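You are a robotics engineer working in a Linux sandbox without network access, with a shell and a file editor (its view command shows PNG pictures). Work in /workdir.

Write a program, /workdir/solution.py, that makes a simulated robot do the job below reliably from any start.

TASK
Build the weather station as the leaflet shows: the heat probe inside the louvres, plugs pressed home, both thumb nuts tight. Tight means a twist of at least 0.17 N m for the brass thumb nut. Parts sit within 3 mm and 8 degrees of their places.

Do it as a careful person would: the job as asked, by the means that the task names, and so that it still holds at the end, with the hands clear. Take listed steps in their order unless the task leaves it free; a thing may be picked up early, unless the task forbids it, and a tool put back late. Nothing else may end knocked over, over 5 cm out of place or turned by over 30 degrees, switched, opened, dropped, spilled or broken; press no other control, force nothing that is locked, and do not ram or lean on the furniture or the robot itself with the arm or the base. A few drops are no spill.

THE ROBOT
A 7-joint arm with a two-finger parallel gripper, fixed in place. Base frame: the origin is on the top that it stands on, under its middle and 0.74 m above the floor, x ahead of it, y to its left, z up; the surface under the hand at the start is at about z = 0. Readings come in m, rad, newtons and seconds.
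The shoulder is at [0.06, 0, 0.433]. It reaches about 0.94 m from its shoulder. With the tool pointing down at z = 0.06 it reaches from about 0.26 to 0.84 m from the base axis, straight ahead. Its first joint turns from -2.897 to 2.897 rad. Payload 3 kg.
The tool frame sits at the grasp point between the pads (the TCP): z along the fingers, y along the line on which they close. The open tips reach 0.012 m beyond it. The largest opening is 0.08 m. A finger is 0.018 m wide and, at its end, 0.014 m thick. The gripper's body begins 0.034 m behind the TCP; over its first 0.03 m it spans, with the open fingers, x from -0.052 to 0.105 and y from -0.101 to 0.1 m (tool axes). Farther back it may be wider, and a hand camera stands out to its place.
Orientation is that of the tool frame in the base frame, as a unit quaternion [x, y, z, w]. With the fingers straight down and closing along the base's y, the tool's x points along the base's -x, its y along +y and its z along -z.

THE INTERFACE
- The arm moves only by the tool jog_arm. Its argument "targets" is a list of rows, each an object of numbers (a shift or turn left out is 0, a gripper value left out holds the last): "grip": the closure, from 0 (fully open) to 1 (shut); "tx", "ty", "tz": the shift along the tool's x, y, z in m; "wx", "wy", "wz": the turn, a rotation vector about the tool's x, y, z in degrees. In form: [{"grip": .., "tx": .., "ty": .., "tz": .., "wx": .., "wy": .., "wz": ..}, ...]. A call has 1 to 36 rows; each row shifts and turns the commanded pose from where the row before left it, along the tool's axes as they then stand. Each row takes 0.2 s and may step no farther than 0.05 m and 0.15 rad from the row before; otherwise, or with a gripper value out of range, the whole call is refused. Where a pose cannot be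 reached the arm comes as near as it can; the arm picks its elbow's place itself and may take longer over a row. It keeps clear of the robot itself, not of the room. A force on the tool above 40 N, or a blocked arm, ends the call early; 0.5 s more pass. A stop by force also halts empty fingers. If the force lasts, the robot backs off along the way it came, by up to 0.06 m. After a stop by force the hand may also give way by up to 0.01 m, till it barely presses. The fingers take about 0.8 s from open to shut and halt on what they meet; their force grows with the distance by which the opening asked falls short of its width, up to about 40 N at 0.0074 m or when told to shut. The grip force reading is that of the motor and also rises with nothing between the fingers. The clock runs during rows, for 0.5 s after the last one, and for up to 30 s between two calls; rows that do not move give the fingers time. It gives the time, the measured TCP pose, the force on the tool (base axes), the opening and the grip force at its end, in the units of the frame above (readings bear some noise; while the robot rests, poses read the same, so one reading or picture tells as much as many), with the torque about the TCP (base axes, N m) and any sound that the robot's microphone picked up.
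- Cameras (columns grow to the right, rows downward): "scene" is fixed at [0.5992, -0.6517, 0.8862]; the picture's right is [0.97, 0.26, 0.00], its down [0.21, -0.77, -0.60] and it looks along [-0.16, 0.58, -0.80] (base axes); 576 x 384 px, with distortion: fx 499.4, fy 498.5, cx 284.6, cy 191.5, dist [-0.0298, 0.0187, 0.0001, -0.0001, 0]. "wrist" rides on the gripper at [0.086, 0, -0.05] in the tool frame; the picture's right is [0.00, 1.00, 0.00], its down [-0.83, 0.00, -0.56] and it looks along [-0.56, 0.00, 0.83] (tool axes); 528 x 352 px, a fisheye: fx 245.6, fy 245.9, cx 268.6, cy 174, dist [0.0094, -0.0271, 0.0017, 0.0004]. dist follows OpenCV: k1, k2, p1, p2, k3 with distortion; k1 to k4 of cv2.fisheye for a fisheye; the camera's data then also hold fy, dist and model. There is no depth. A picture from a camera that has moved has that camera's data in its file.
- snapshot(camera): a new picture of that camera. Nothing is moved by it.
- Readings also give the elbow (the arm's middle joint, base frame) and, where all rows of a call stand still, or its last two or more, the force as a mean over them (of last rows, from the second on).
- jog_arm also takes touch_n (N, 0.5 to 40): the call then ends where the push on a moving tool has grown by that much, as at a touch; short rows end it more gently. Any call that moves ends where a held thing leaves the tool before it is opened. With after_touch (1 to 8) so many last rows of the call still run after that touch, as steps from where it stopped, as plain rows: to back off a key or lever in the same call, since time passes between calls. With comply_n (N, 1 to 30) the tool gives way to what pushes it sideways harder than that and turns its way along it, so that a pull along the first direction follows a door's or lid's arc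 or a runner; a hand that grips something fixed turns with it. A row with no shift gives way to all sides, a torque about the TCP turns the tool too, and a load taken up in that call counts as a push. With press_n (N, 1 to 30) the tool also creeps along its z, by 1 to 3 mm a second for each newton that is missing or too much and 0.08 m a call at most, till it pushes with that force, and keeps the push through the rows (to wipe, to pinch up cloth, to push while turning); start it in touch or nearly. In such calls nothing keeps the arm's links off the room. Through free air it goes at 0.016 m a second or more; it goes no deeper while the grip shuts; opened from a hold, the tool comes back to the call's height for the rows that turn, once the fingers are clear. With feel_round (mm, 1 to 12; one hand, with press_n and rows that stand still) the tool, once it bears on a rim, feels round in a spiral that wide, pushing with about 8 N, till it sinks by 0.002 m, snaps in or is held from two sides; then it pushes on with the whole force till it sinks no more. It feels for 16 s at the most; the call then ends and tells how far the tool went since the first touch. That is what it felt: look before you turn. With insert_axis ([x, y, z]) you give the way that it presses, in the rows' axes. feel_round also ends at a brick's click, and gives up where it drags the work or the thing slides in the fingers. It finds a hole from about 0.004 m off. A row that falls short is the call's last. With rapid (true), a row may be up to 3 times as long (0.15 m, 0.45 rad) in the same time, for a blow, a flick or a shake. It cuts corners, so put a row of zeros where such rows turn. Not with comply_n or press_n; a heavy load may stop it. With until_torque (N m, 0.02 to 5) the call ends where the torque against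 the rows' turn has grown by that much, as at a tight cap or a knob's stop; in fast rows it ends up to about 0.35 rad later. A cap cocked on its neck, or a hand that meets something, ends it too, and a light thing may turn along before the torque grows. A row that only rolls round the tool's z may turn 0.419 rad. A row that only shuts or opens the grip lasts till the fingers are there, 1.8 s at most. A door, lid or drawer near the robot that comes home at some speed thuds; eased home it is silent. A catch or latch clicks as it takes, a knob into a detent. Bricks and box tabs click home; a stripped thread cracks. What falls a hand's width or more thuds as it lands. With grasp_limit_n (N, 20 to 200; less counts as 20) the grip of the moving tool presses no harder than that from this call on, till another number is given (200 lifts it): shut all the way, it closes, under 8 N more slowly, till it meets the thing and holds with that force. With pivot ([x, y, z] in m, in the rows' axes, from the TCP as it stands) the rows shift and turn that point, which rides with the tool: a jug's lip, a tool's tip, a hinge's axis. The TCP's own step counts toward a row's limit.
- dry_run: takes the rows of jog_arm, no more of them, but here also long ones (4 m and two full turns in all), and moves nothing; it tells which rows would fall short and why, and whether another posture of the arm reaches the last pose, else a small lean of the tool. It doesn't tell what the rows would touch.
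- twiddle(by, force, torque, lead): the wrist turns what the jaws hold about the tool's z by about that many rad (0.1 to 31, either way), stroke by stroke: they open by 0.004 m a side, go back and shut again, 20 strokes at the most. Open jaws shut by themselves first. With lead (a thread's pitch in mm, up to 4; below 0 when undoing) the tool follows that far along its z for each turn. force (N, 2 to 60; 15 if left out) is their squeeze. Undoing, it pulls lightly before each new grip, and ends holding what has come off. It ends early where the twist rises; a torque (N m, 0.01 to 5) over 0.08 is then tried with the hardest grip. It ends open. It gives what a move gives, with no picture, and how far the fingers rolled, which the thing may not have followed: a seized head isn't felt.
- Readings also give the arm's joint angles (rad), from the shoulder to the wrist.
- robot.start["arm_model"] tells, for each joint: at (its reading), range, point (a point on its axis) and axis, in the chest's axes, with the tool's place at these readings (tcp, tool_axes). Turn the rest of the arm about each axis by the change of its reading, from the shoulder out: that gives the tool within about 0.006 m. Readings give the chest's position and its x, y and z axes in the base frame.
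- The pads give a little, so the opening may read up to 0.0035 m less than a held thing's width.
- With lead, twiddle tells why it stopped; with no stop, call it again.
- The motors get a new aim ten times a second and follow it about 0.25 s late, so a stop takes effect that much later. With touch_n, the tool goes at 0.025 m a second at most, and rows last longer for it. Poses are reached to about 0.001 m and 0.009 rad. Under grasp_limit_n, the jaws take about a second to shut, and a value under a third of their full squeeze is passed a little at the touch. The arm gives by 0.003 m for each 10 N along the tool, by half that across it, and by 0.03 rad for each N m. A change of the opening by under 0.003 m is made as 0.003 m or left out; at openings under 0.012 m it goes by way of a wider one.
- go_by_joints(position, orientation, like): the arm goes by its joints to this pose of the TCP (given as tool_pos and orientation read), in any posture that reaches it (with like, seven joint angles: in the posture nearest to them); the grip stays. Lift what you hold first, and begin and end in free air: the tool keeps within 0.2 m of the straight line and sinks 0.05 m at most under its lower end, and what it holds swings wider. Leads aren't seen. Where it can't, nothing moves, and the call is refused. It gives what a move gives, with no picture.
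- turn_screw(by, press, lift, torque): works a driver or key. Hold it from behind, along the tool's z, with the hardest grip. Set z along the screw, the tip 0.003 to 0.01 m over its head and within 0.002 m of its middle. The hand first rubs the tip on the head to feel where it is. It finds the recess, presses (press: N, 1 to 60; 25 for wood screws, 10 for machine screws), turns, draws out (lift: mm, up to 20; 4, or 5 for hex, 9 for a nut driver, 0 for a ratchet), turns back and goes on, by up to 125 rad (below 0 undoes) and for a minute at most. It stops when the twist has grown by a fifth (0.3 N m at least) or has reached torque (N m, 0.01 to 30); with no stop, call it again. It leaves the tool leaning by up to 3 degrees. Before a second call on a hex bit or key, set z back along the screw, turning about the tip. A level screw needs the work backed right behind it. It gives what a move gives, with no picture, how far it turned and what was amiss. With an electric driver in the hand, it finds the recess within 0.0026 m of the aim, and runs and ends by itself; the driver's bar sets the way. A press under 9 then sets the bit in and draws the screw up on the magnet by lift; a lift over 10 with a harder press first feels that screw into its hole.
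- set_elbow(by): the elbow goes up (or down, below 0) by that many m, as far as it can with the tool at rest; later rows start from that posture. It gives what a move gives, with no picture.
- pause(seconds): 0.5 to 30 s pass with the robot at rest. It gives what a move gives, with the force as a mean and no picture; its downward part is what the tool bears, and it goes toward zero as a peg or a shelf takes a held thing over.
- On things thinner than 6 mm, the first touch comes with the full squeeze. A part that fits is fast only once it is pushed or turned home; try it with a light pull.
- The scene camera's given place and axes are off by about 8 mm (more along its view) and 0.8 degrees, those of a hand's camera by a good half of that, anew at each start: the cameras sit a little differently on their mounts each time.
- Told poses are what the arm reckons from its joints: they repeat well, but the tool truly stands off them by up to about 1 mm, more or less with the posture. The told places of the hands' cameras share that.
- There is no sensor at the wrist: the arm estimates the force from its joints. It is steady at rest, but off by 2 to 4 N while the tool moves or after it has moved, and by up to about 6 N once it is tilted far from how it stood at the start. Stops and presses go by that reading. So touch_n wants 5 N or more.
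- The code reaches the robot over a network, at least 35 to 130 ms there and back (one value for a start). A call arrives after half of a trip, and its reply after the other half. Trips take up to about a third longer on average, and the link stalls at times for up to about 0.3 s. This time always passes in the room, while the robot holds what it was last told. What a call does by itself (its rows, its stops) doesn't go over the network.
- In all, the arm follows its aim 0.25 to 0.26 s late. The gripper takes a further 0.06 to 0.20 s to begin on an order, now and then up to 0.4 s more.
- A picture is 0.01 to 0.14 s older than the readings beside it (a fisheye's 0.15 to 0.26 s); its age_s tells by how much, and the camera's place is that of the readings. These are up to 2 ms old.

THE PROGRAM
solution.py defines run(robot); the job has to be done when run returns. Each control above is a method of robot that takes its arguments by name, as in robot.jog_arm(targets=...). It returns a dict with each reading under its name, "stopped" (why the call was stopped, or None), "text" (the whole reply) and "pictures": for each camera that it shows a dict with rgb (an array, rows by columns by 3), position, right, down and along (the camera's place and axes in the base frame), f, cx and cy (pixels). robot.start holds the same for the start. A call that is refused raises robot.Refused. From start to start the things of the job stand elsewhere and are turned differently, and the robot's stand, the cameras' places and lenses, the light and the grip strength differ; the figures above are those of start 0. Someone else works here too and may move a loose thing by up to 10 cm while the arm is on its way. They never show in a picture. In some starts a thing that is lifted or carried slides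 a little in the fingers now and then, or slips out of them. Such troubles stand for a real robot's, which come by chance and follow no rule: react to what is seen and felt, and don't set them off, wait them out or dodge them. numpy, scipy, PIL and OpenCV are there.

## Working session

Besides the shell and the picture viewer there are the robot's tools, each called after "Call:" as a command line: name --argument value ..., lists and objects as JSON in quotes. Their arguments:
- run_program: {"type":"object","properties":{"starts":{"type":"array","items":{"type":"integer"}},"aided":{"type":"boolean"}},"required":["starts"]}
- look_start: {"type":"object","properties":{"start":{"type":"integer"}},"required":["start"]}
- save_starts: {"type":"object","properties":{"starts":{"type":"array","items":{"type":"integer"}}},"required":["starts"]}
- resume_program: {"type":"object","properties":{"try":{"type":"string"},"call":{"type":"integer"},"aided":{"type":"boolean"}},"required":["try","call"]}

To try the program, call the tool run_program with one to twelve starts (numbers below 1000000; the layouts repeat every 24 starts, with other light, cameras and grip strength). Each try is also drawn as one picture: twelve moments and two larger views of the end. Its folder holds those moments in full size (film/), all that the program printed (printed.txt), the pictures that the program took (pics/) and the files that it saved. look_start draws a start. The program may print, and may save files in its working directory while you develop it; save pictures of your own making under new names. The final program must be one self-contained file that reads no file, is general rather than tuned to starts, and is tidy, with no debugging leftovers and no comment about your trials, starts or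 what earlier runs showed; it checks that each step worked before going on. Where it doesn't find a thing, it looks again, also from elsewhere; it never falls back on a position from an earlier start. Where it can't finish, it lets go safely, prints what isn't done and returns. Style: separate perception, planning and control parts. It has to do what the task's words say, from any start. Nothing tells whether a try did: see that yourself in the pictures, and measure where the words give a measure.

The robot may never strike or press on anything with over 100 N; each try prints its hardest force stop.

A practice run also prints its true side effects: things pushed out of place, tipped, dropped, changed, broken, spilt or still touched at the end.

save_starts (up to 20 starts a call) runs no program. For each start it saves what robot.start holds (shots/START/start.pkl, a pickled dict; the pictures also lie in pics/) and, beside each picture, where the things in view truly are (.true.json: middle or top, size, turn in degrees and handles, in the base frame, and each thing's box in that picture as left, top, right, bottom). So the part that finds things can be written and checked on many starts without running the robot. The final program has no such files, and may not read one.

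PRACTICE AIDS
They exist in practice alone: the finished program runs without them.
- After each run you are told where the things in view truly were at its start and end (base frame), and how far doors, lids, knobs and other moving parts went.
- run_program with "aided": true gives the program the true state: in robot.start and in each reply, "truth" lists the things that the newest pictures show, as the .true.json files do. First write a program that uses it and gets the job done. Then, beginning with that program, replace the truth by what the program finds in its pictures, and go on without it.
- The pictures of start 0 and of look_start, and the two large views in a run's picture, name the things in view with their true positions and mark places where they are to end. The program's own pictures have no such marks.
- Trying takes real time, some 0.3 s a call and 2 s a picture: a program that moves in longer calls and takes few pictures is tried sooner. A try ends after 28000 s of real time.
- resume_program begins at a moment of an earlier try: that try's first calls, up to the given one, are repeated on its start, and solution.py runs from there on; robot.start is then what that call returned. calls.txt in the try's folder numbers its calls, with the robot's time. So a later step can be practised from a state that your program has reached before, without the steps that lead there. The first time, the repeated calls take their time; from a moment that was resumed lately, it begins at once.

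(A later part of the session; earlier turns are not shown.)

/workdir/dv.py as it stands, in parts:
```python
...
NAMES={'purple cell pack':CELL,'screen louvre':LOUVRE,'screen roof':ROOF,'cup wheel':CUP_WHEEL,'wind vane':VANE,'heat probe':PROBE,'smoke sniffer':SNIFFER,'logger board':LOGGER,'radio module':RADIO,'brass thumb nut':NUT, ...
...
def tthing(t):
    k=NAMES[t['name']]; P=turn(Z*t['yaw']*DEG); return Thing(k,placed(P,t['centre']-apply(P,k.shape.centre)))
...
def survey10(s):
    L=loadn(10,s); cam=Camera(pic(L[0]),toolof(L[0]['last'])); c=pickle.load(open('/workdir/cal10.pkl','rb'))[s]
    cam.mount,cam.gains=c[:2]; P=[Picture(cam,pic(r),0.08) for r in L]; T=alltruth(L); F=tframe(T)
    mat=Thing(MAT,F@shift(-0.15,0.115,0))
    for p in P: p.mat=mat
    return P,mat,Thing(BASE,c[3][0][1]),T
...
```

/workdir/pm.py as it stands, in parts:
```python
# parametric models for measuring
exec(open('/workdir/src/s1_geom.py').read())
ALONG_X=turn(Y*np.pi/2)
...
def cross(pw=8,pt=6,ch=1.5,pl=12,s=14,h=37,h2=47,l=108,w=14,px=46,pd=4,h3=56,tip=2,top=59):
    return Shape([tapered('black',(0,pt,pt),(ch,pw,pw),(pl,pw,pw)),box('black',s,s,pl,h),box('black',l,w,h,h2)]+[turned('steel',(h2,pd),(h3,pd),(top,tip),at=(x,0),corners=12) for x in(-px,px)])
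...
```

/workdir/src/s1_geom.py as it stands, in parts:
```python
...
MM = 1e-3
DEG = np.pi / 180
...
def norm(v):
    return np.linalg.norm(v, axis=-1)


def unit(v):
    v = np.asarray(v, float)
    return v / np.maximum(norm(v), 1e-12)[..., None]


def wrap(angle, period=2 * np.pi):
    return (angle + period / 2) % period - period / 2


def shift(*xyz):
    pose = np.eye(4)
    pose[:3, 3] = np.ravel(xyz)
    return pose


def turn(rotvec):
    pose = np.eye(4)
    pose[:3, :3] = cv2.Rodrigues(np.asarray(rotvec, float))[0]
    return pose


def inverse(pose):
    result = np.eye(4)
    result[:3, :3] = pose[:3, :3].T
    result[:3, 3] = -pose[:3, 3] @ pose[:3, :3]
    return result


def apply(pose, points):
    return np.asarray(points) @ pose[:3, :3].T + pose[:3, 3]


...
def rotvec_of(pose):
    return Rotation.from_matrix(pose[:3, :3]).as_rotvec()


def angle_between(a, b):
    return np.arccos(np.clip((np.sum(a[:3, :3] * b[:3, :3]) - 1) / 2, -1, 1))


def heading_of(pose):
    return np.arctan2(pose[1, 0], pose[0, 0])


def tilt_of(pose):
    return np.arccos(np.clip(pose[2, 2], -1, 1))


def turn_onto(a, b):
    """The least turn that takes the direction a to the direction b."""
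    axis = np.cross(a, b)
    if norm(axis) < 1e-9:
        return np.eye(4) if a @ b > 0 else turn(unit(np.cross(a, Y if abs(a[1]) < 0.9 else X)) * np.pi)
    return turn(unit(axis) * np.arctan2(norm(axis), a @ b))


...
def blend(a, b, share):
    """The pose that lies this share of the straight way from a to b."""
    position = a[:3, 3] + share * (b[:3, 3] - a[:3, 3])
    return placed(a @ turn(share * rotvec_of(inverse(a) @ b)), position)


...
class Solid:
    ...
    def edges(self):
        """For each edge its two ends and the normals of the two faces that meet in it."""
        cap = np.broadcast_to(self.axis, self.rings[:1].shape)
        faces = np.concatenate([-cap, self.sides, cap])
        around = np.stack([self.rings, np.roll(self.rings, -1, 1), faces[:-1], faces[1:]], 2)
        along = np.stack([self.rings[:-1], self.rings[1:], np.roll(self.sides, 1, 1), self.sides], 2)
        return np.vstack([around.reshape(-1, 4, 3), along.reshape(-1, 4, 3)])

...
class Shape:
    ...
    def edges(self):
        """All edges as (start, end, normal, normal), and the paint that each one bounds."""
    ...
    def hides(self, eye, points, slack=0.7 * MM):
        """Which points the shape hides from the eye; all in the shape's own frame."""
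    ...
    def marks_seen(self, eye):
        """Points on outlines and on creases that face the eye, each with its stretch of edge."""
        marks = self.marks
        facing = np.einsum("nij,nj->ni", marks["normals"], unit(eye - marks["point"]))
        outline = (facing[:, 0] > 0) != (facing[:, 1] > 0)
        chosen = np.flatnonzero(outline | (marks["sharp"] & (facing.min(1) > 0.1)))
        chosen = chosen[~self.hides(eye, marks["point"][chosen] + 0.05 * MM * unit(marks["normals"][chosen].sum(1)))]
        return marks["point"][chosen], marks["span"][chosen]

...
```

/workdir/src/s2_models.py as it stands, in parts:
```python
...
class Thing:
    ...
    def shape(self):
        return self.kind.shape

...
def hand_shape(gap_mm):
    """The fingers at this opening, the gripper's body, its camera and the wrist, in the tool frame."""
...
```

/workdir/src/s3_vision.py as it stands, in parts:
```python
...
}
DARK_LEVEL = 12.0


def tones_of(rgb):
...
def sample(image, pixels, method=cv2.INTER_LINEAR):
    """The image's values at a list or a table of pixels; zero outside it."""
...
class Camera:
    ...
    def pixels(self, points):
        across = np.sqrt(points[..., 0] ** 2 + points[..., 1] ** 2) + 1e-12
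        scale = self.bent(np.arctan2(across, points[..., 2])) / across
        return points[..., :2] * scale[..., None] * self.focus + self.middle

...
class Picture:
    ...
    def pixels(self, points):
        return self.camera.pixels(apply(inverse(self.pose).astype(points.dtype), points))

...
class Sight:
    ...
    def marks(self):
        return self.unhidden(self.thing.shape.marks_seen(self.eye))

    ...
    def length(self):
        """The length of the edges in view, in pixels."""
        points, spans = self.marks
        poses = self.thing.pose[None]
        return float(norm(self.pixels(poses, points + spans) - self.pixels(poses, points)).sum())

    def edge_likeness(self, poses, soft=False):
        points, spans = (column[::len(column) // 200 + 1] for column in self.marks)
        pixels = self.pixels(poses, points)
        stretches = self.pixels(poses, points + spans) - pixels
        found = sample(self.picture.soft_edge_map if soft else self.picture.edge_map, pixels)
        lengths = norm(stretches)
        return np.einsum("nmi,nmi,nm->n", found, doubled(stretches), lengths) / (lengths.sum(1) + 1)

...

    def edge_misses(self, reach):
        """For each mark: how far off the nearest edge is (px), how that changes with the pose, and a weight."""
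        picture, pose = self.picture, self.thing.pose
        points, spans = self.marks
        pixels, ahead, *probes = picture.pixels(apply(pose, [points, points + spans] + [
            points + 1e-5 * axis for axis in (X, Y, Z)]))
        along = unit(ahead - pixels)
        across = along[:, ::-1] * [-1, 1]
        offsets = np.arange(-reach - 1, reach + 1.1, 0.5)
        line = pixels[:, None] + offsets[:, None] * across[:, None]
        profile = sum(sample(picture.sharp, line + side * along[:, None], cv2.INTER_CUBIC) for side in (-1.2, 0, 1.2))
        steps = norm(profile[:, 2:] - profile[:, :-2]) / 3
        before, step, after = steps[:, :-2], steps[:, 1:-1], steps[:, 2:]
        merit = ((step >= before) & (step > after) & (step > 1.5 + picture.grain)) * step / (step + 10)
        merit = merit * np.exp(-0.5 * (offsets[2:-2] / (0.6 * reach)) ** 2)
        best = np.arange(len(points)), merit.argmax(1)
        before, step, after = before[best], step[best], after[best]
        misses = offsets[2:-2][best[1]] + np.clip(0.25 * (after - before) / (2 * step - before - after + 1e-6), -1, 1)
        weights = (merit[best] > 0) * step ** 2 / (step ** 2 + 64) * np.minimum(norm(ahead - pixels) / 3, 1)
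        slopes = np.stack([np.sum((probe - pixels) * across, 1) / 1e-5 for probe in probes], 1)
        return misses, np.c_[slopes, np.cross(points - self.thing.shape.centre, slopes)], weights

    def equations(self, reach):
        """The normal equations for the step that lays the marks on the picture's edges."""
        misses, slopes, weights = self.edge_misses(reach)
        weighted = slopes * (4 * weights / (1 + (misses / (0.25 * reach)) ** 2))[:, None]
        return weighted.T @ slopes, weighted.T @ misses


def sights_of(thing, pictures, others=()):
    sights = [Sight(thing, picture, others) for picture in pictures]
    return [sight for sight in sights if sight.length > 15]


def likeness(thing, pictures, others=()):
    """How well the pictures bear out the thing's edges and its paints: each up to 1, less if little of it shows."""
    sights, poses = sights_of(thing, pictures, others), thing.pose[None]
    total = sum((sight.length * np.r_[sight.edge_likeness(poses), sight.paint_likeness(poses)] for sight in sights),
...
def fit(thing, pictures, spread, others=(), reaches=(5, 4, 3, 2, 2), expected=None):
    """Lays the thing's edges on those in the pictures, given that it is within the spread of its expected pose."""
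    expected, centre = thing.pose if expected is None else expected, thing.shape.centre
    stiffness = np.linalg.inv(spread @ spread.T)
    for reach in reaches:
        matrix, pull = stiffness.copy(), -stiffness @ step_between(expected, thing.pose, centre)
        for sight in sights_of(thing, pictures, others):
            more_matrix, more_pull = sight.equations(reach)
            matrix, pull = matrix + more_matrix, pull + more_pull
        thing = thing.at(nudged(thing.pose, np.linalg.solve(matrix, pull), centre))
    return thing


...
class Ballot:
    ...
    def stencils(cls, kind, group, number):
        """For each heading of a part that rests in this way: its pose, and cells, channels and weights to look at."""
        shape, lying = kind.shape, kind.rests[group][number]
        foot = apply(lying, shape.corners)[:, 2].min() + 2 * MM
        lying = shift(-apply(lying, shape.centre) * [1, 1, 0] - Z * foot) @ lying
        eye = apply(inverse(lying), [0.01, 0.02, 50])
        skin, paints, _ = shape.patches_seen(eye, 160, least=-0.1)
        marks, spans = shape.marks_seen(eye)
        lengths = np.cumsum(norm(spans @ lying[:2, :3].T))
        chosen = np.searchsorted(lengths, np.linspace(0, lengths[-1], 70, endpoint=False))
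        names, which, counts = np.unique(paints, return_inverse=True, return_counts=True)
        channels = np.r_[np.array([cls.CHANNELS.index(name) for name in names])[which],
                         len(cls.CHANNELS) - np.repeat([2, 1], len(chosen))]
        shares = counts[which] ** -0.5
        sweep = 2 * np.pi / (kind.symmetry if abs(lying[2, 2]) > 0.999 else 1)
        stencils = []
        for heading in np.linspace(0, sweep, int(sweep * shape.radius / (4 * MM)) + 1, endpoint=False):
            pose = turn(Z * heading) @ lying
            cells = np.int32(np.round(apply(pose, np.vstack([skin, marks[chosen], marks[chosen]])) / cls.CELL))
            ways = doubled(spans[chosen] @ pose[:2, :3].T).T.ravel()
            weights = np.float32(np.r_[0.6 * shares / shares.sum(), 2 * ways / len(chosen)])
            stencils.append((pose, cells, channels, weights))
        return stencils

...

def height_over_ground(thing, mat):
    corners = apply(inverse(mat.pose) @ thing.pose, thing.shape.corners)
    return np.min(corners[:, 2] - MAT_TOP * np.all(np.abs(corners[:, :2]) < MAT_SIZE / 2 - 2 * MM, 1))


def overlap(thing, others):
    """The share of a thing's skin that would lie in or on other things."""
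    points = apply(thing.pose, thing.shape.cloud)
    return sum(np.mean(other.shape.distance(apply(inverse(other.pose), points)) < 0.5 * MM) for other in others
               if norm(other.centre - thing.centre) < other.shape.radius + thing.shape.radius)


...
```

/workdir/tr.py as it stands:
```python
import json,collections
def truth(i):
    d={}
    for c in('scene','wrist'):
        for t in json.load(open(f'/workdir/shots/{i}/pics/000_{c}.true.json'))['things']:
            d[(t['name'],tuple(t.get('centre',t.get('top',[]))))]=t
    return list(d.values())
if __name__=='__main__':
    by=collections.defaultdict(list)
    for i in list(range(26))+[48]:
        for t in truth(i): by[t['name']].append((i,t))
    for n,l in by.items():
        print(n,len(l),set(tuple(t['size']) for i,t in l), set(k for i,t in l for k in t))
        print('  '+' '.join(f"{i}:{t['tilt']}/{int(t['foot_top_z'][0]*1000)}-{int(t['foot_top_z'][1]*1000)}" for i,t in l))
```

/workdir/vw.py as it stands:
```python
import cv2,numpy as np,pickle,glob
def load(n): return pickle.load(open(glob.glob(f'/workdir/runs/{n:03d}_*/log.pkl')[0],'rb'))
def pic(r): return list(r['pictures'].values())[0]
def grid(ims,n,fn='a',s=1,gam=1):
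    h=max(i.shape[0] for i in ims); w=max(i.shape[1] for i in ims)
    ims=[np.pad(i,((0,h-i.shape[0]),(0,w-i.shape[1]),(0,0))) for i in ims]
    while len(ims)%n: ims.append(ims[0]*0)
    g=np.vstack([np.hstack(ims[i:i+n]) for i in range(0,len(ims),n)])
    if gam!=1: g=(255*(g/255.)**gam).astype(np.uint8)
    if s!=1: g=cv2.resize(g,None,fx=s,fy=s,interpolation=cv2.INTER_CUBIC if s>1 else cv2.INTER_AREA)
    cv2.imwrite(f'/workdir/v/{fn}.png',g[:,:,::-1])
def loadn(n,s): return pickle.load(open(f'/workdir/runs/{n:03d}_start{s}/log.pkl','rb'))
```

```bash
cd /workdir && cat > src/s4_plan.py <<'E'


# ======================================================================================
# Planning
# ======================================================================================

DOWN = np.diag([-1.0, 1, -1, 1])
PAD_MIDDLE = 2.5 * MM
FAR = 20 * MM


class Setback(Exception):
    """A step has not worked; the job may try it again."""


def lean_of(tool):
    return np.pi - tilt_of(tool)


def split_turn(tool):
    """The tool's heading if it pointed straight down, and the least turn that leans it from there."""
    lean = turn_onto(-Z, tool[:3, 2])
    return heading_of(inverse(lean) @ tool @ DOWN), rotvec_of(lean)


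def even_steps(poses, length, angle):
    """The way through the poses, without the first one, in steps no longer than these."""
    steps = []
    for a, b in zip(poses, poses[1:]):
        count = int(max(norm(b[:3, 3] - a[:3, 3]) / length, angle_between(a, b) / angle)) + 1
        steps += [blend(a, b, (k + 1) / count) for k in range(count)]
    return steps


class Kinematics:
    """The arm's chain of joints, used to foresee whether and how comfortably poses are reached."""

    def __init__(self, start):
        model, chest = start["arm_model"], np.array(start["chest position"])
        self.zero, self.limits = np.array(model["at"]), np.array(model["range"]).T
        self.points, self.axes = np.array(model["point"]) + chest, unit(model["axis"])
        self.tool = shift(model["tcp"] + chest)
        self.tool[:3, :3] = Rotation.from_matrix(np.transpose(model["tool_axes"])).as_matrix()
        self.shoulder = self.points[0]
        self.twists = np.zeros((7, 4, 4))
        self.twists[:, :3, :3] = np.cross(np.eye(3), self.axes[:, None])
        self.twists[:, :3, 3] = np.cross(self.points, self.axes)

    def forward(self, joints):
        """For rows of joint angles: the tool's pose, and a point on each joint's axis and its direction."""
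        angles = (joints - self.zero)[..., None, None]
        links = np.eye(4) + np.sin(angles) * self.twists + (1 - np.cos(angles)) * (self.twists @ self.twists)
        for joint in range(1, 7):
            links[:, joint] = links[:, joint - 1] @ links[:, joint]
        turned_points, axes = (np.einsum("njab,jb->nja", links[..., :3, :3], rows) for rows in (self.points, self.axes))
        return links[:, 6] @ self.tool, turned_points + links[..., :3, 3], axes

    def solve(self, tools, joints, rounds):
        """Moves rows of joint angles the shortest way to the poses; gives them and how far they fall short."""
        for _ in range(rounds):
            poses, points, axes = self.forward(joints)
            turns = Rotation.from_matrix(tools[:, :3, :3] @ poses[:, :3, :3].transpose(0, 2, 1)).as_rotvec()
            errors = np.hstack([tools[:, :3, 3] - poses[:, :3, 3], 0.3 * turns])
            if norm(errors).max() < 0.3 * MM:
                break
            rates = np.concatenate([np.cross(axes, poses[:, None, :3, 3] - points), 0.3 * axes], 2)
            steps = (rates @ np.linalg.solve(rates.transpose(0, 2, 1) @ rates + 5e-4 * np.eye(6), errors[..., None]))[..., 0]
            steps *= 0.3 / np.maximum(np.abs(steps).max(1, keepdims=True), 0.3)
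            joints = np.clip(joints + steps, self.limits[0] + 0.06, self.limits[1] - 0.06)
        return joints, norm(errors)

    def bearing(self, point):
        return np.arctan2(point[1] - self.shoulder[1], point[0] - self.shoulder[0])

    def distance(self, point):
        return norm(point[:2] - self.shoulder[:2])

    def strains(self, tools, room):
        """For each pose how awkward it is to reach; infinite if it is out of reach."""
        tools, middle = np.array(tools), self.limits[:, 6].mean()
        seeds = [[self.bearing(tool[:3, 3]), 0.4, 0, 2.2, 0, 0.6,
                  middle + wrap(self.bearing(tool[:3, 3]) - split_turn(tool)[0] - middle)] for tool in tools]
        joints, short = self.solve(tools, np.array(seeds), 50)
        margins = np.minimum(joints - self.limits[0], self.limits[1] - joints)
        stretch = np.exp((0.55 - joints[:, 3]) / 0.15)
        strain = 2 * (np.exp(-margins / 0.14).sum(1) + stretch) + 0.1 * (joints[:, 2] ** 2 + joints[:, 4] ** 2)
        return np.where((short < MM) & self.forearm_clear(joints, room), strain + 0.02 * joints[:, 6] ** 2, np.inf)

    def forearm_clear(self, joints, room):
        points = self.forward(joints)[1]
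        beads = points[:, 5, None] + np.linspace(0, 1, 7)[:, None] * (points[:, 3] - points[:, 5])[:, None]
        return np.minimum(room.tree.query(beads, distance_upper_bound=0.1)[0], beads[..., 2]).min(1) > 0.085

    def follows(self, tools, joints, room):
        """Whether the arm can pass through these poses from this posture."""
        postures = [joints[None]]
        for tool in tools:
            joints, short = self.solve(tool[None], postures[-1], 25)
            if short[0] > MM:
                return False
            postures.append(joints)
        return self.forearm_clear(np.vstack(postures)[len(postures) // 4:], room).all()


class Room:
    """The things that the hand and its load have to keep clear of."""

    def __init__(self, mat, things):
        self.mat = mat
        self.points = np.vstack([apply(thing.pose, thing.shape.cloud) for thing in things])
        self.tree = cKDTree(self.points)
        self.columns = np.float32(self.points.T.copy())

    def gaps(self, shape, pose):
        """How far each solid of a shape in this pose is from the things and the ground, up to FAR."""
        def within(columns, corners):
            low, high = np.float32(corners.min(0) - FAR), np.float32(corners.max(0) + FAR)
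            for axis in (2, 1, 0):
                columns = columns.compress((columns[axis] > low[axis]) & (columns[axis] < high[axis]), 1)
            return columns

        back, on_mat = np.float32(inverse(pose)), inverse(self.mat.pose) @ pose
        near = within(back[:3, :3] @ self.columns + back[:3, 3:], shape.corners)
        return np.array([min(solid.distance(within(near, solid.corners).T).min(initial=FAR) if near.size else FAR,
                             heights_over_ground(apply(on_mat, solid.corners), 3 * MM).min())
                         for solid in shape.solids])

    def clearance(self, tool, gap, held=None):
        least = self.gaps(hand_shape(round(gap / MM)), tool).min()
        return min(least, self.gaps(held.shape, tool @ held.pose).min()) if held else least

    def crowding(self, tool, gap, way):
        """What it costs to bring the hand to this pose from that way; infinite if it would touch."""
        hand, gaps = hand_shape(round(gap / MM)), FAR
        for back in (0, 10, 25, 50):
            gaps = np.minimum(gaps, self.gaps(hand, shift(way * back * MM) @ tool))
            if gaps.min() < 0.8 * MM:
                return np.inf
        return 1.5 * np.exp(-gaps[:6].min() / (2 * MM)) + 3 * np.exp(-gaps[6:].min() / (4 * MM))


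@dataclass(frozen=True, eq=False)
class Grasp:
    """The tool's pose in a part's frame, and the part's width between the pads."""
    tool: np.ndarray
    width: float
    cost: float


@dataclass(frozen=True, eq=False)
class Transfer:
    """How a part is taken and how it is set down.  It is let go this much over its goal."""
    grasp: Grasp
    opening: float
    goal: np.ndarray
    drop: float
    cost: float


@lru_cache(maxsize=None)
def grasps_of(kind):
    grasps = []
    for pinch in kind.pinches:
        hands = [hand_shape(pinch.width + spare) for spare in (1.4, 12)]
        for heading, flip, pitch in itertools.product(pinch.headings, (-90, 90), range(-180, 180, 10)):
            tool = (shift(np.array(pinch.point) * MM) @ turn(Z * (heading + flip) * DEG) @ turn(Y * pitch * DEG)
                    @ DOWN @ shift(-Z * PAD_MIDDLE))
            cloud = apply(inverse(tool), kind.shape.cloud)
            gaps = np.min([[solid.distance(cloud).min() for solid in hand.solids[:10]] for hand in hands], 0)
            if gaps[:2].min() > 0.3 * MM and gaps[2:].min() > 2 * MM:
                grasps.append(Grasp(tool, pinch.width * MM, pinch.cost + np.exp(-gaps[2:].min() / (3 * MM))))
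    return grasps


def lean_cost(tool):
    """A leaning tool is worse than an upright one, above all with the camera on its low side."""
    return 0.3 * (lean_of(tool) / (30 * DEG)) ** 2 + 2.5 * min(tool[2, 0], 0) ** 2


def plan_transfers(thing, goals, room, kinematics, drops=(0,)):
    """Ways to take the thing and to set it down in one of the goal poses, best first."""
    def key(tool, width):
        return np.int32(np.round(np.r_[tool.ravel(), width] * 2000 + 0.123)).tobytes()

    def taking(tool, width):
        return min((room.crowding(tool, width + spare, -tool[:3, 2]) + extra, width + spare)
                   for spare, extra in ((12 * MM, 0), (6 * MM, 0.4)))

    def setting(tool, width):
        best = (np.inf, 0)
        for drop in drops:
            if drop * DROP_COST < best[0]:
                best = min(best, (room.crowding(shift(Z * drop) @ tool, width + RELEASE, Z) + drop * DROP_COST, drop))
        return best

    def rated(pairs, rate):
        unique = {key(*pair): pair for pair in pairs if lean_of(pair[0]) < 92 * DEG}
        ratings = {name: rate(*pair) for name, pair in unique.items()}
        names = [name for name in unique if ratings[name][0] < np.inf]
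        strains = kinematics.strains([unique[name][0] for name in names], room) if names else []
        return {name: (ratings[name][0] + strain + lean_cost(unique[name][0]), ratings[name][1])
                for name, strain in zip(names, strains) if strain < np.inf}

    takes = rated([(thing.pose @ grasp.tool, grasp.width) for grasp in grasps_of(thing.kind)], taking)
    grasps = [grasp for grasp in grasps_of(thing.kind) if key(thing.pose @ grasp.tool, grasp.width) in takes]
    sets = rated([(goal @ grasp.tool, grasp.width) for grasp in grasps for goal in goals], setting)
    transfers = []
    for grasp in grasps:
        take_cost, opening = takes[key(thing.pose @ grasp.tool, grasp.width)]
        for goal in goals:
            set_cost, drop = sets.get(key(goal @ grasp.tool, grasp.width), (np.inf, 0))
            if set_cost < np.inf:
                transfers.append(Transfer(grasp, opening, goal, drop, grasp.cost + take_cost + set_cost))
    return sorted(transfers, key=lambda transfer: transfer.cost)


def plan_route(start, end, joints, gap, held, room, kinematics):
    """Poses that lead from start to end with hand and load in the clear, or None."""
    def clear(poses, margin):
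        return all(room.clearance(pose, gap, held) > margin for pose in even_steps(poses, 15 * MM, 0.15))

    def reachable(poses):
        return kinematics.follows(even_steps(poses, 50 * MM, 0.25), joints, room)

    def raised(tool, height):
        distance = kinematics.distance(tool[:3, 3])
        rise = max(height - tool[2, 3], 0)
        outward = np.clip(np.clip(distance, 0.3, 0.72) - distance, -rise, rise)
        return shift(turn(Z * kinematics.bearing(tool[:3, 3]))[:3, :3] @ [outward, 0, rise]) @ tool

    def swing(a, b, extra_turns):
        ends = [np.r_[kinematics.bearing(tool[:3, 3]), kinematics.distance(tool[:3, 3]), tool[2, 3],
                      np.hstack(split_turn(tool))] for tool in (a, b)]
        ends[1][3] = ends[0][3] + wrap(ends[1][3] - ends[0][3]) + extra_turns * 2 * np.pi
        return [shift(kinematics.shoulder * [1, 1, 0] + [distance * np.cos(bearing), distance * np.sin(bearing), z])
                @ turn(lean) @ turn(Z * heading) @ DOWN for bearing, distance, z, heading, *lean
                in np.linspace(*ends, 2 + int(np.abs(ends[1] - ends[0])[[0, 3]] @ [2, 1]))]

    margins = [min(room.clearance(pose, gap, held) - MM, 12 * MM) for pose in (start, end)]
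    if norm(end[:3, 3] - start[:3, 3]) < 0.12 and angle_between(start, end) < 0.7:
        if clear([start, end], min(margins)) and reachable([start, end]):
            return [end]
    for height in np.arange(0.09, 0.42, 0.025):
        up, over = raised(start, height), raised(end, height)
        if clear([start, up], min(margins[0], MM)) and clear([over, end], min(margins[1], MM)):
            for extra_turns in (0, -1, 1):
                way = swing(up, over, extra_turns)
                if clear(way, 15 * MM) and reachable([start] + way + [end]):
                    return way + [end]
    return None


def viewpoint(camera, target, heading, dip, distance):
    """The tool pose from which the camera looks at the target along this heading, so steeply down."""
    along = np.array([np.cos(heading) * np.cos(dip), np.sin(heading) * np.cos(dip), -np.sin(dip)])
    right = np.array([-np.sin(heading), np.cos(heading), 0])
    eye = shift(target - along * distance)
    eye[:3, :3] = np.c_[right, np.cross(along, right), along]
    return eye @ inverse(camera.mount)


def plan_views(camera, target, swing, dip, distance, room, kinematics):
    """Free and reachable tool poses near the wanted view, best first.  The swing counts from the arm's bearing."""
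    changes = np.array(list(itertools.product((0, -25, 25), (0, -12, 12, -24, 24, 36), (0, 0.04, 0.09, 0.16))))
    tools = [viewpoint(camera, target, kinematics.bearing(target) + (swing + more_swing) * DEG,
                       (dip + more_dip) * DEG, distance + more) for more_swing, more_dip, more in changes]
    costs = kinematics.strains(tools, room) + np.abs(changes) @ [0.012, 0.015, 8]
    return (tools[k] for k in np.argsort(costs) if costs[k] < np.inf and room.clearance(tools[k], 0.08) > 18 * MM)
E
python - <<'E'
s=open('/workdir/src/s4_plan.py').read()
s=s.replace('FAR = 20 * MM\n','FAR = 20 * MM\nRELEASE = 7 * MM\nDROP_COST = 1 / (80 * MM)\n')
open('/workdir/src/s4_plan.py','w').write(s)
s=open('/workdir/src/s3_vision.py').read()
a=s.index('def height_over_ground'); b=s.index('def overlap')
s=s[:a]+'''def heights_over_ground(points, overhang):
    """For points in the mat's frame, with the mat taken to be so much larger."""
    return points[:, 2] - MAT_TOP * np.all(np.abs(points[:, :2]) < MAT_SIZE / 2 + overhang, 1)


def height_over_ground(thing, mat):
    return heights_over_ground(apply(inverse(mat.pose) @ thing.pose, thing.shape.corners), -2 * MM).min()


'''+s[b:]
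s=s.replace("        points, spans = self.marks\n        poses","        points, spans, _ = self.marks\n        poses").replace("points, spans = (column[::len(column) // 200 + 1]","points, spans, _ = (column[::len(column) // 200 + 1]").replace("marks, spans = shape.marks_seen(eye)","marks, spans, _ = shape.marks_seen(eye)")
a=s.index('    def edge_misses'); b=s.index('def sights_of')
s=s[:a]+'''    def edge_misses(self, reach):
        """For each mark: how far off the nearest edge is (px), a weight, and how the mark moves across itself.

        It moves with the six ways to nudge the pose, with a swelling outline and with bright areas that spread.
        """
        picture, pose = self.picture, self.thing.pose
        points, spans, outward = self.marks
        pixels, ahead, *probes = picture.pixels(apply(pose, [points, points + spans] + [
            points + 1e-5 * axis for axis in (X, Y, Z)]))
        along = unit(ahead - pixels)
        across = along[:, ::-1] * [-1, 1]
        offsets = np.arange(-reach - 1, reach + 1.1, 0.5)
        line = pixels[:, None] + offsets[:, None] * across[:, None]
        profile = sum(sample(picture.sharp, line + side * along[:, None], cv2.INTER_CUBIC) for side in (-1.2, 0, 1.2))
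        changes = (profile[:, 2:] - profile[:, :-2]) / 3
        steps = norm(changes)
        before, step, after = steps[:, :-2], steps[:, 1:-1], steps[:, 2:]
        appeal = ((step >= before) & (step > after) & (step > 1.5 + picture.grain)) * step / (step + 10)
        appeal = appeal * np.exp(-0.5 * (offsets[2:-2] / (0.6 * reach)) ** 2)
        best = np.arange(len(points)), appeal.argmax(1)
        before, step, after = before[best], step[best], after[best]
        misses = offsets[2:-2][best[1]] + np.clip(0.25 * (after - before) / (2 * step - before - after + 1e-6), -1, 1)
        weights = (appeal[best] > 0) * step ** 2 / (step ** 2 + 64) * np.minimum(norm(ahead - pixels) / 3, 1)
        slopes = np.stack([np.sum((probe - pixels) * across, 1) / 1e-5 for probe in probes], 1)
        return misses, weights, np.c_[slopes, np.cross(points - self.thing.shape.centre, slopes),
                                      np.sign(np.sum(slopes * outward, 1)), np.sign(changes[:, 1:-1][best].sum(1))]

    def equations(self, reach):
        """The normal equations for the nudge that lays the marks on the picture's edges."""
        misses, weights, slopes = self.edge_misses(reach)
        weighted = slopes * (4 * weights / (1 + (misses / (0.25 * reach)) ** 2))[:, None]
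        system = weighted.T @ np.c_[slopes, misses]
        system -= system[:, 6:8] @ np.linalg.solve(system[6:, 6:8] + np.eye(2) / EDGE_BIAS ** 2, system[6:])
        return system[:6, :6], system[:6, 8]


'''+s[b:]
s=s.replace('DARK_LEVEL = 12.0\n','DARK_LEVEL = 12.0\nEDGE_BIAS = 0.25\n')
s=s.replace('''    for reach in reaches:
        matrix, pull''','''    for reach in reaches:
        matrix, pull''')
open('/workdir/src/s3_vision.py','w').write(s)
s=open('/workdir/src/s1_geom.py').read()
s=s.replace('''each with its stretch of edge."""''','''their stretches of edge and the ways outward."""''')
s=s.replace('''        chosen = chosen[~self.hides(eye, marks["point"][chosen] + 0.05 * MM * unit(marks["normals"][chosen].sum(1)))]
        return marks["point"][chosen], marks["span"][chosen]''','''        outward = unit(marks["normals"][chosen].sum(1))
        shown = ~self.hides(eye, marks["point"][chosen] + 0.05 * MM * outward)
        chosen = chosen[shown]
        return marks["point"][chosen], marks["span"][chosen], outward[shown] * outline[chosen, None]''')
open('/workdir/src/s1_geom.py','w').write(s)
E
cat > t.py <<'E'
from dv import *
s=int(sys.argv[1])
P,mat,base,T=survey10(s); kin=Kinematics(pickle.load(open(f'runs/010_start{s}/start.pkl','rb')))
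K=[Thing(k,mat.pose) for k in(HOLDERS,LEAFLET,BIN,SHIRT)]+[Thing(STAND,np.eye(4)),base]
loose=[tthing(t) for t in T if t['name'] in NAMES and t['name'] not in('stub aerial','solar panel')]+[Thing(AERIAL,mat.pose@shift(.09,-.122,.007)),Thing(SOLAR,mat.pose@shift(.282,-.005,.007))]
for t in loose: t.pose[2,3]-=min(height_over_ground(t,mat),0)
ST=[(SNIFFER,(0,-43,8),0),(PROBE,(0,0,9),0),(LOGGER,(80,-20,10),0),(CELL,(122,-24,8),0),(RADIO,(80,-20,27.1),0)]+[(LOUVRE,(0,0,20+15*k),0) for k in range(5)]+[(ROOF,(0,0,95),0),(NUT,(-36,0,110),0),(NUT,(36,0,110),0),(SOLAR,(122,36,9),0),(AERIAL,(76,40,9),0),(CROSS_ARM,(0,0,111),0),(VANE,(46,0,158),180),(CUP_WHEEL,(-46,0,158),0)]
for k,at,yaw in ST:
    t=[t for t in loose if t.kind is k][0]; loose.remove(t); seat=base.pose@shift(np.array(at)*MM)@turn(Z*yaw*DEG); t0=time.time(); grasps_of(k); t1=time.time()
    room=Room(mat,K+loose); tr_=plan_transfers(t,[seat@w for w in k.twins],room,kin,np.arange(0,0.07,0.01) if k is LOUVRE else (0,))
    if tr_:
        b=tr_[0]; g=inverse(base.pose)@b.goal@b.grasp.tool; hs=hand_shape(round((b.grasp.width+RELEASE)/MM)); gp=room.gaps(hs,shift(Z*b.drop)@b.goal@b.grasp.tool)
        print(k.name,len(tr_),f'cost {b.cost:.2f} w {b.grasp.width} head {split_turn(g)[0]/DEG:.0f} pitch {np.arcsin(g[2,0])/DEG:.0f} at',(apply(b.grasp.tool,Z*PAD_MIDDLE)/MM).round(),'drop',b.drop,'gaps',(gp[:6].min()*1000).round(1),(gp[6:].min()*1000).round(1),f'{t1-t0:.1f}s {time.time()-t1:.1f}s')
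    else: print(k.name,'none')
    K.append(Thing(k,seat))
E
python t.py 0 > o0.txt & python t.py 3 > o1.txt; wait; cat o0.txt o1.txt
```

```text
smoke sniffer 584 cost 1.46 w 0.019 head 90 pitch -10 at [ 0.  0. 17.] drop 0 gaps 6.0 15.2 1.5s 5.6s
heat probe 253 cost 2.10 w 0.014 head 90 pitch 40 at [ 0.  0. 35.] drop 0 gaps 3.9 6.8 1.5s 5.4s
logger board 19 cost 1.45 w 0.052000000000000005 head -0 pitch 10 at [ 0.  0. 20.] drop 0 gaps 9.4 11.8 0.6s 0.9s
cell pack 4 cost 3.75 w 0.044 head 0 pitch 50 at [ 0.  0. 21.] drop 0 gaps 3.3 3.7 0.5s 0.7s
radio module 18 cost 1.15 w 0.018000000000000002 head -0 pitch 10 at [ 0.  0. 20.] drop 0 gaps 3.5 12.5 0.2s 0.8s
screen louvre 4 cost 4.90 w 0.056 head 0 pitch 30 at [34.  0. 14.] drop 0.07 gaps 20.0 19.0 0.9s 0.6s
screen louvre 111 cost 2.10 w 0.056 head 0 pitch 20 at [ 0.  0. 14.] drop 0.06 gaps 20.0 14.2 0.0s 1.8s
screen louvre 114 cost 1.22 w 0.056 head 0 pitch 0 at [ 0.  0. 14.] drop 0.03 gaps 20.0 12.5 0.0s 1.5s
screen louvre 14 cost 2.34 w 0.056 head 0 pitch 10 at [-18.   0.  14.] drop 0.03 gaps 20.0 18.1 0.0s 0.8s
screen louvre 71 cost 0.73 w 0.056 head 0 pitch 10 at [ 0.  0. 14.] drop 0.01 gaps 12.9 16.3 0.0s 1.2s
screen roof 10 cost 1.52 w 0.02 head 90 pitch 30 at [ 0.  0. 27.] drop 0 gaps 5.1 20.0 1.4s 0.8s
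thumb nut 2820 cost 1.24 w 0.025 head 30 pitch 20 at [ 0.  0. 16.] drop 0 gaps 4.8 20.0 1.3s 5.4s
thumb nut 699 cost 1.41 w 0.025 head 30 pitch 0 at [ 0.  0. 16.] drop 0 gaps 6.5 20.0 0.0s 6.8s
solar panel 4 cost 2.49 w 0.052000000000000005 head 90 pitch 30 at [ 0.  0. 41.] drop 0 gaps 17.8 9.7 0.2s 0.2s
stub aerial 555 cost 0.76 w 0.0077 head -0 pitch 20 at [ 0.  0. 52.] drop 0 gaps 9.8 16.8 1.4s 6.1s
cross arm 18 cost 0.59 w 0.014 head 0 pitch 0 at [ 0.  0. 39.] drop 0 gaps 16.5 20.0 0.1s 0.1s
wind vane 25 cost 0.76 w 0.016 head 135 pitch 20 at [ 0.  0. 22.] drop 0 gaps 9.5 20.0 2.0s 1.8s
cup wheel 292 cost 0.68 w 0.016 head 60 pitch 10 at [ 0.  0. 26.] drop 0 gaps 9.5 20.0 2.8s 2.6s
smoke sniffer 845 cost 0.94 w 0.019 head 90 pitch -10 at [ 0.  0. 17.] drop 0 gaps 6.0 15.2 1.3s 5.1s
heat probe 266 cost 2.08 w 0.014 head 90 pitch 40 at [ 0.  0. 35.] drop 0 gaps 3.9 6.8 1.4s 5.4s
logger board none
cell pack none
radio module 16 cost 1.41 w 0.018000000000000002 head 0 pitch 10 at [ 0.  0. 20.] drop 0 gaps 3.5 12.5 0.2s 1.0s
screen louvre 90 cost 1.61 w 0.056 head 0 pitch 10 at [ 0.  0. 14.] drop 0.07 gaps 20.0 16.3 1.0s 1.6s
screen louvre 28 cost 2.12 w 0.056 head 0 pitch 10 at [34.  0. 14.] drop 0.05 gaps 20.0 12.8 0.0s 0.8s
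screen louvre 106 cost 0.85 w 0.056 head -0 pitch 0 at [ 0.  0. 14.] drop 0.03 gaps 20.0 12.5 0.0s 1.6s
screen louvre 160 cost 1.24 w 0.056 head -0 pitch 0 at [ 0.  0. 14.] drop 0.02 gaps 20.0 17.5 0.0s 1.5s
screen louvre 84 cost 0.50 w 0.056 head 0 pitch 0 at [ 0.  0. 14.] drop 0.01 gaps 14.5 20.0 0.0s 1.2s
screen roof 10 cost 1.47 w 0.02 head 90 pitch 20 at [ 0.  0. 27.] drop 0 gaps 5.1 20.0 1.4s 0.8s
thumb nut 3757 cost 0.75 w 0.025 head 15 pitch 10 at [ 0.  0. 16.] drop 0 gaps 5.6 20.0 1.5s 5.4s
thumb nut 553 cost 1.07 w 0.025 head 30 pitch 10 at [ 0.  0. 16.] drop 0 gaps 5.5 20.0 0.0s 3.9s
solar panel 2 cost 2.72 w 0.052000000000000005 head 90 pitch 20 at [ 0.  0. 41.] drop 0 gaps 13.0 2.1 0.2s 0.3s
stub aerial 580 cost 0.76 w 0.0077 head -0 pitch 20 at [ 0.  0. 52.] drop 0 gaps 9.8 16.8 1.6s 6.1s
cross arm 18 cost 0.35 w 0.014 head 0 pitch 0 at [ 0.  0. 39.] drop 0 gaps 16.5 20.0 0.2s 0.1s
wind vane 120 cost 0.32 w 0.016 head -0 pitch 0 at [ 0.  0. 22.] drop 0 gaps 9.5 20.0 1.7s 2.7s
cup wheel 9 cost 3.78 w 0.016 head 105 pitch 20 at [ 0.  0. 32.] drop 0 gaps 10.5 20.0 2.7s 1.7s
```

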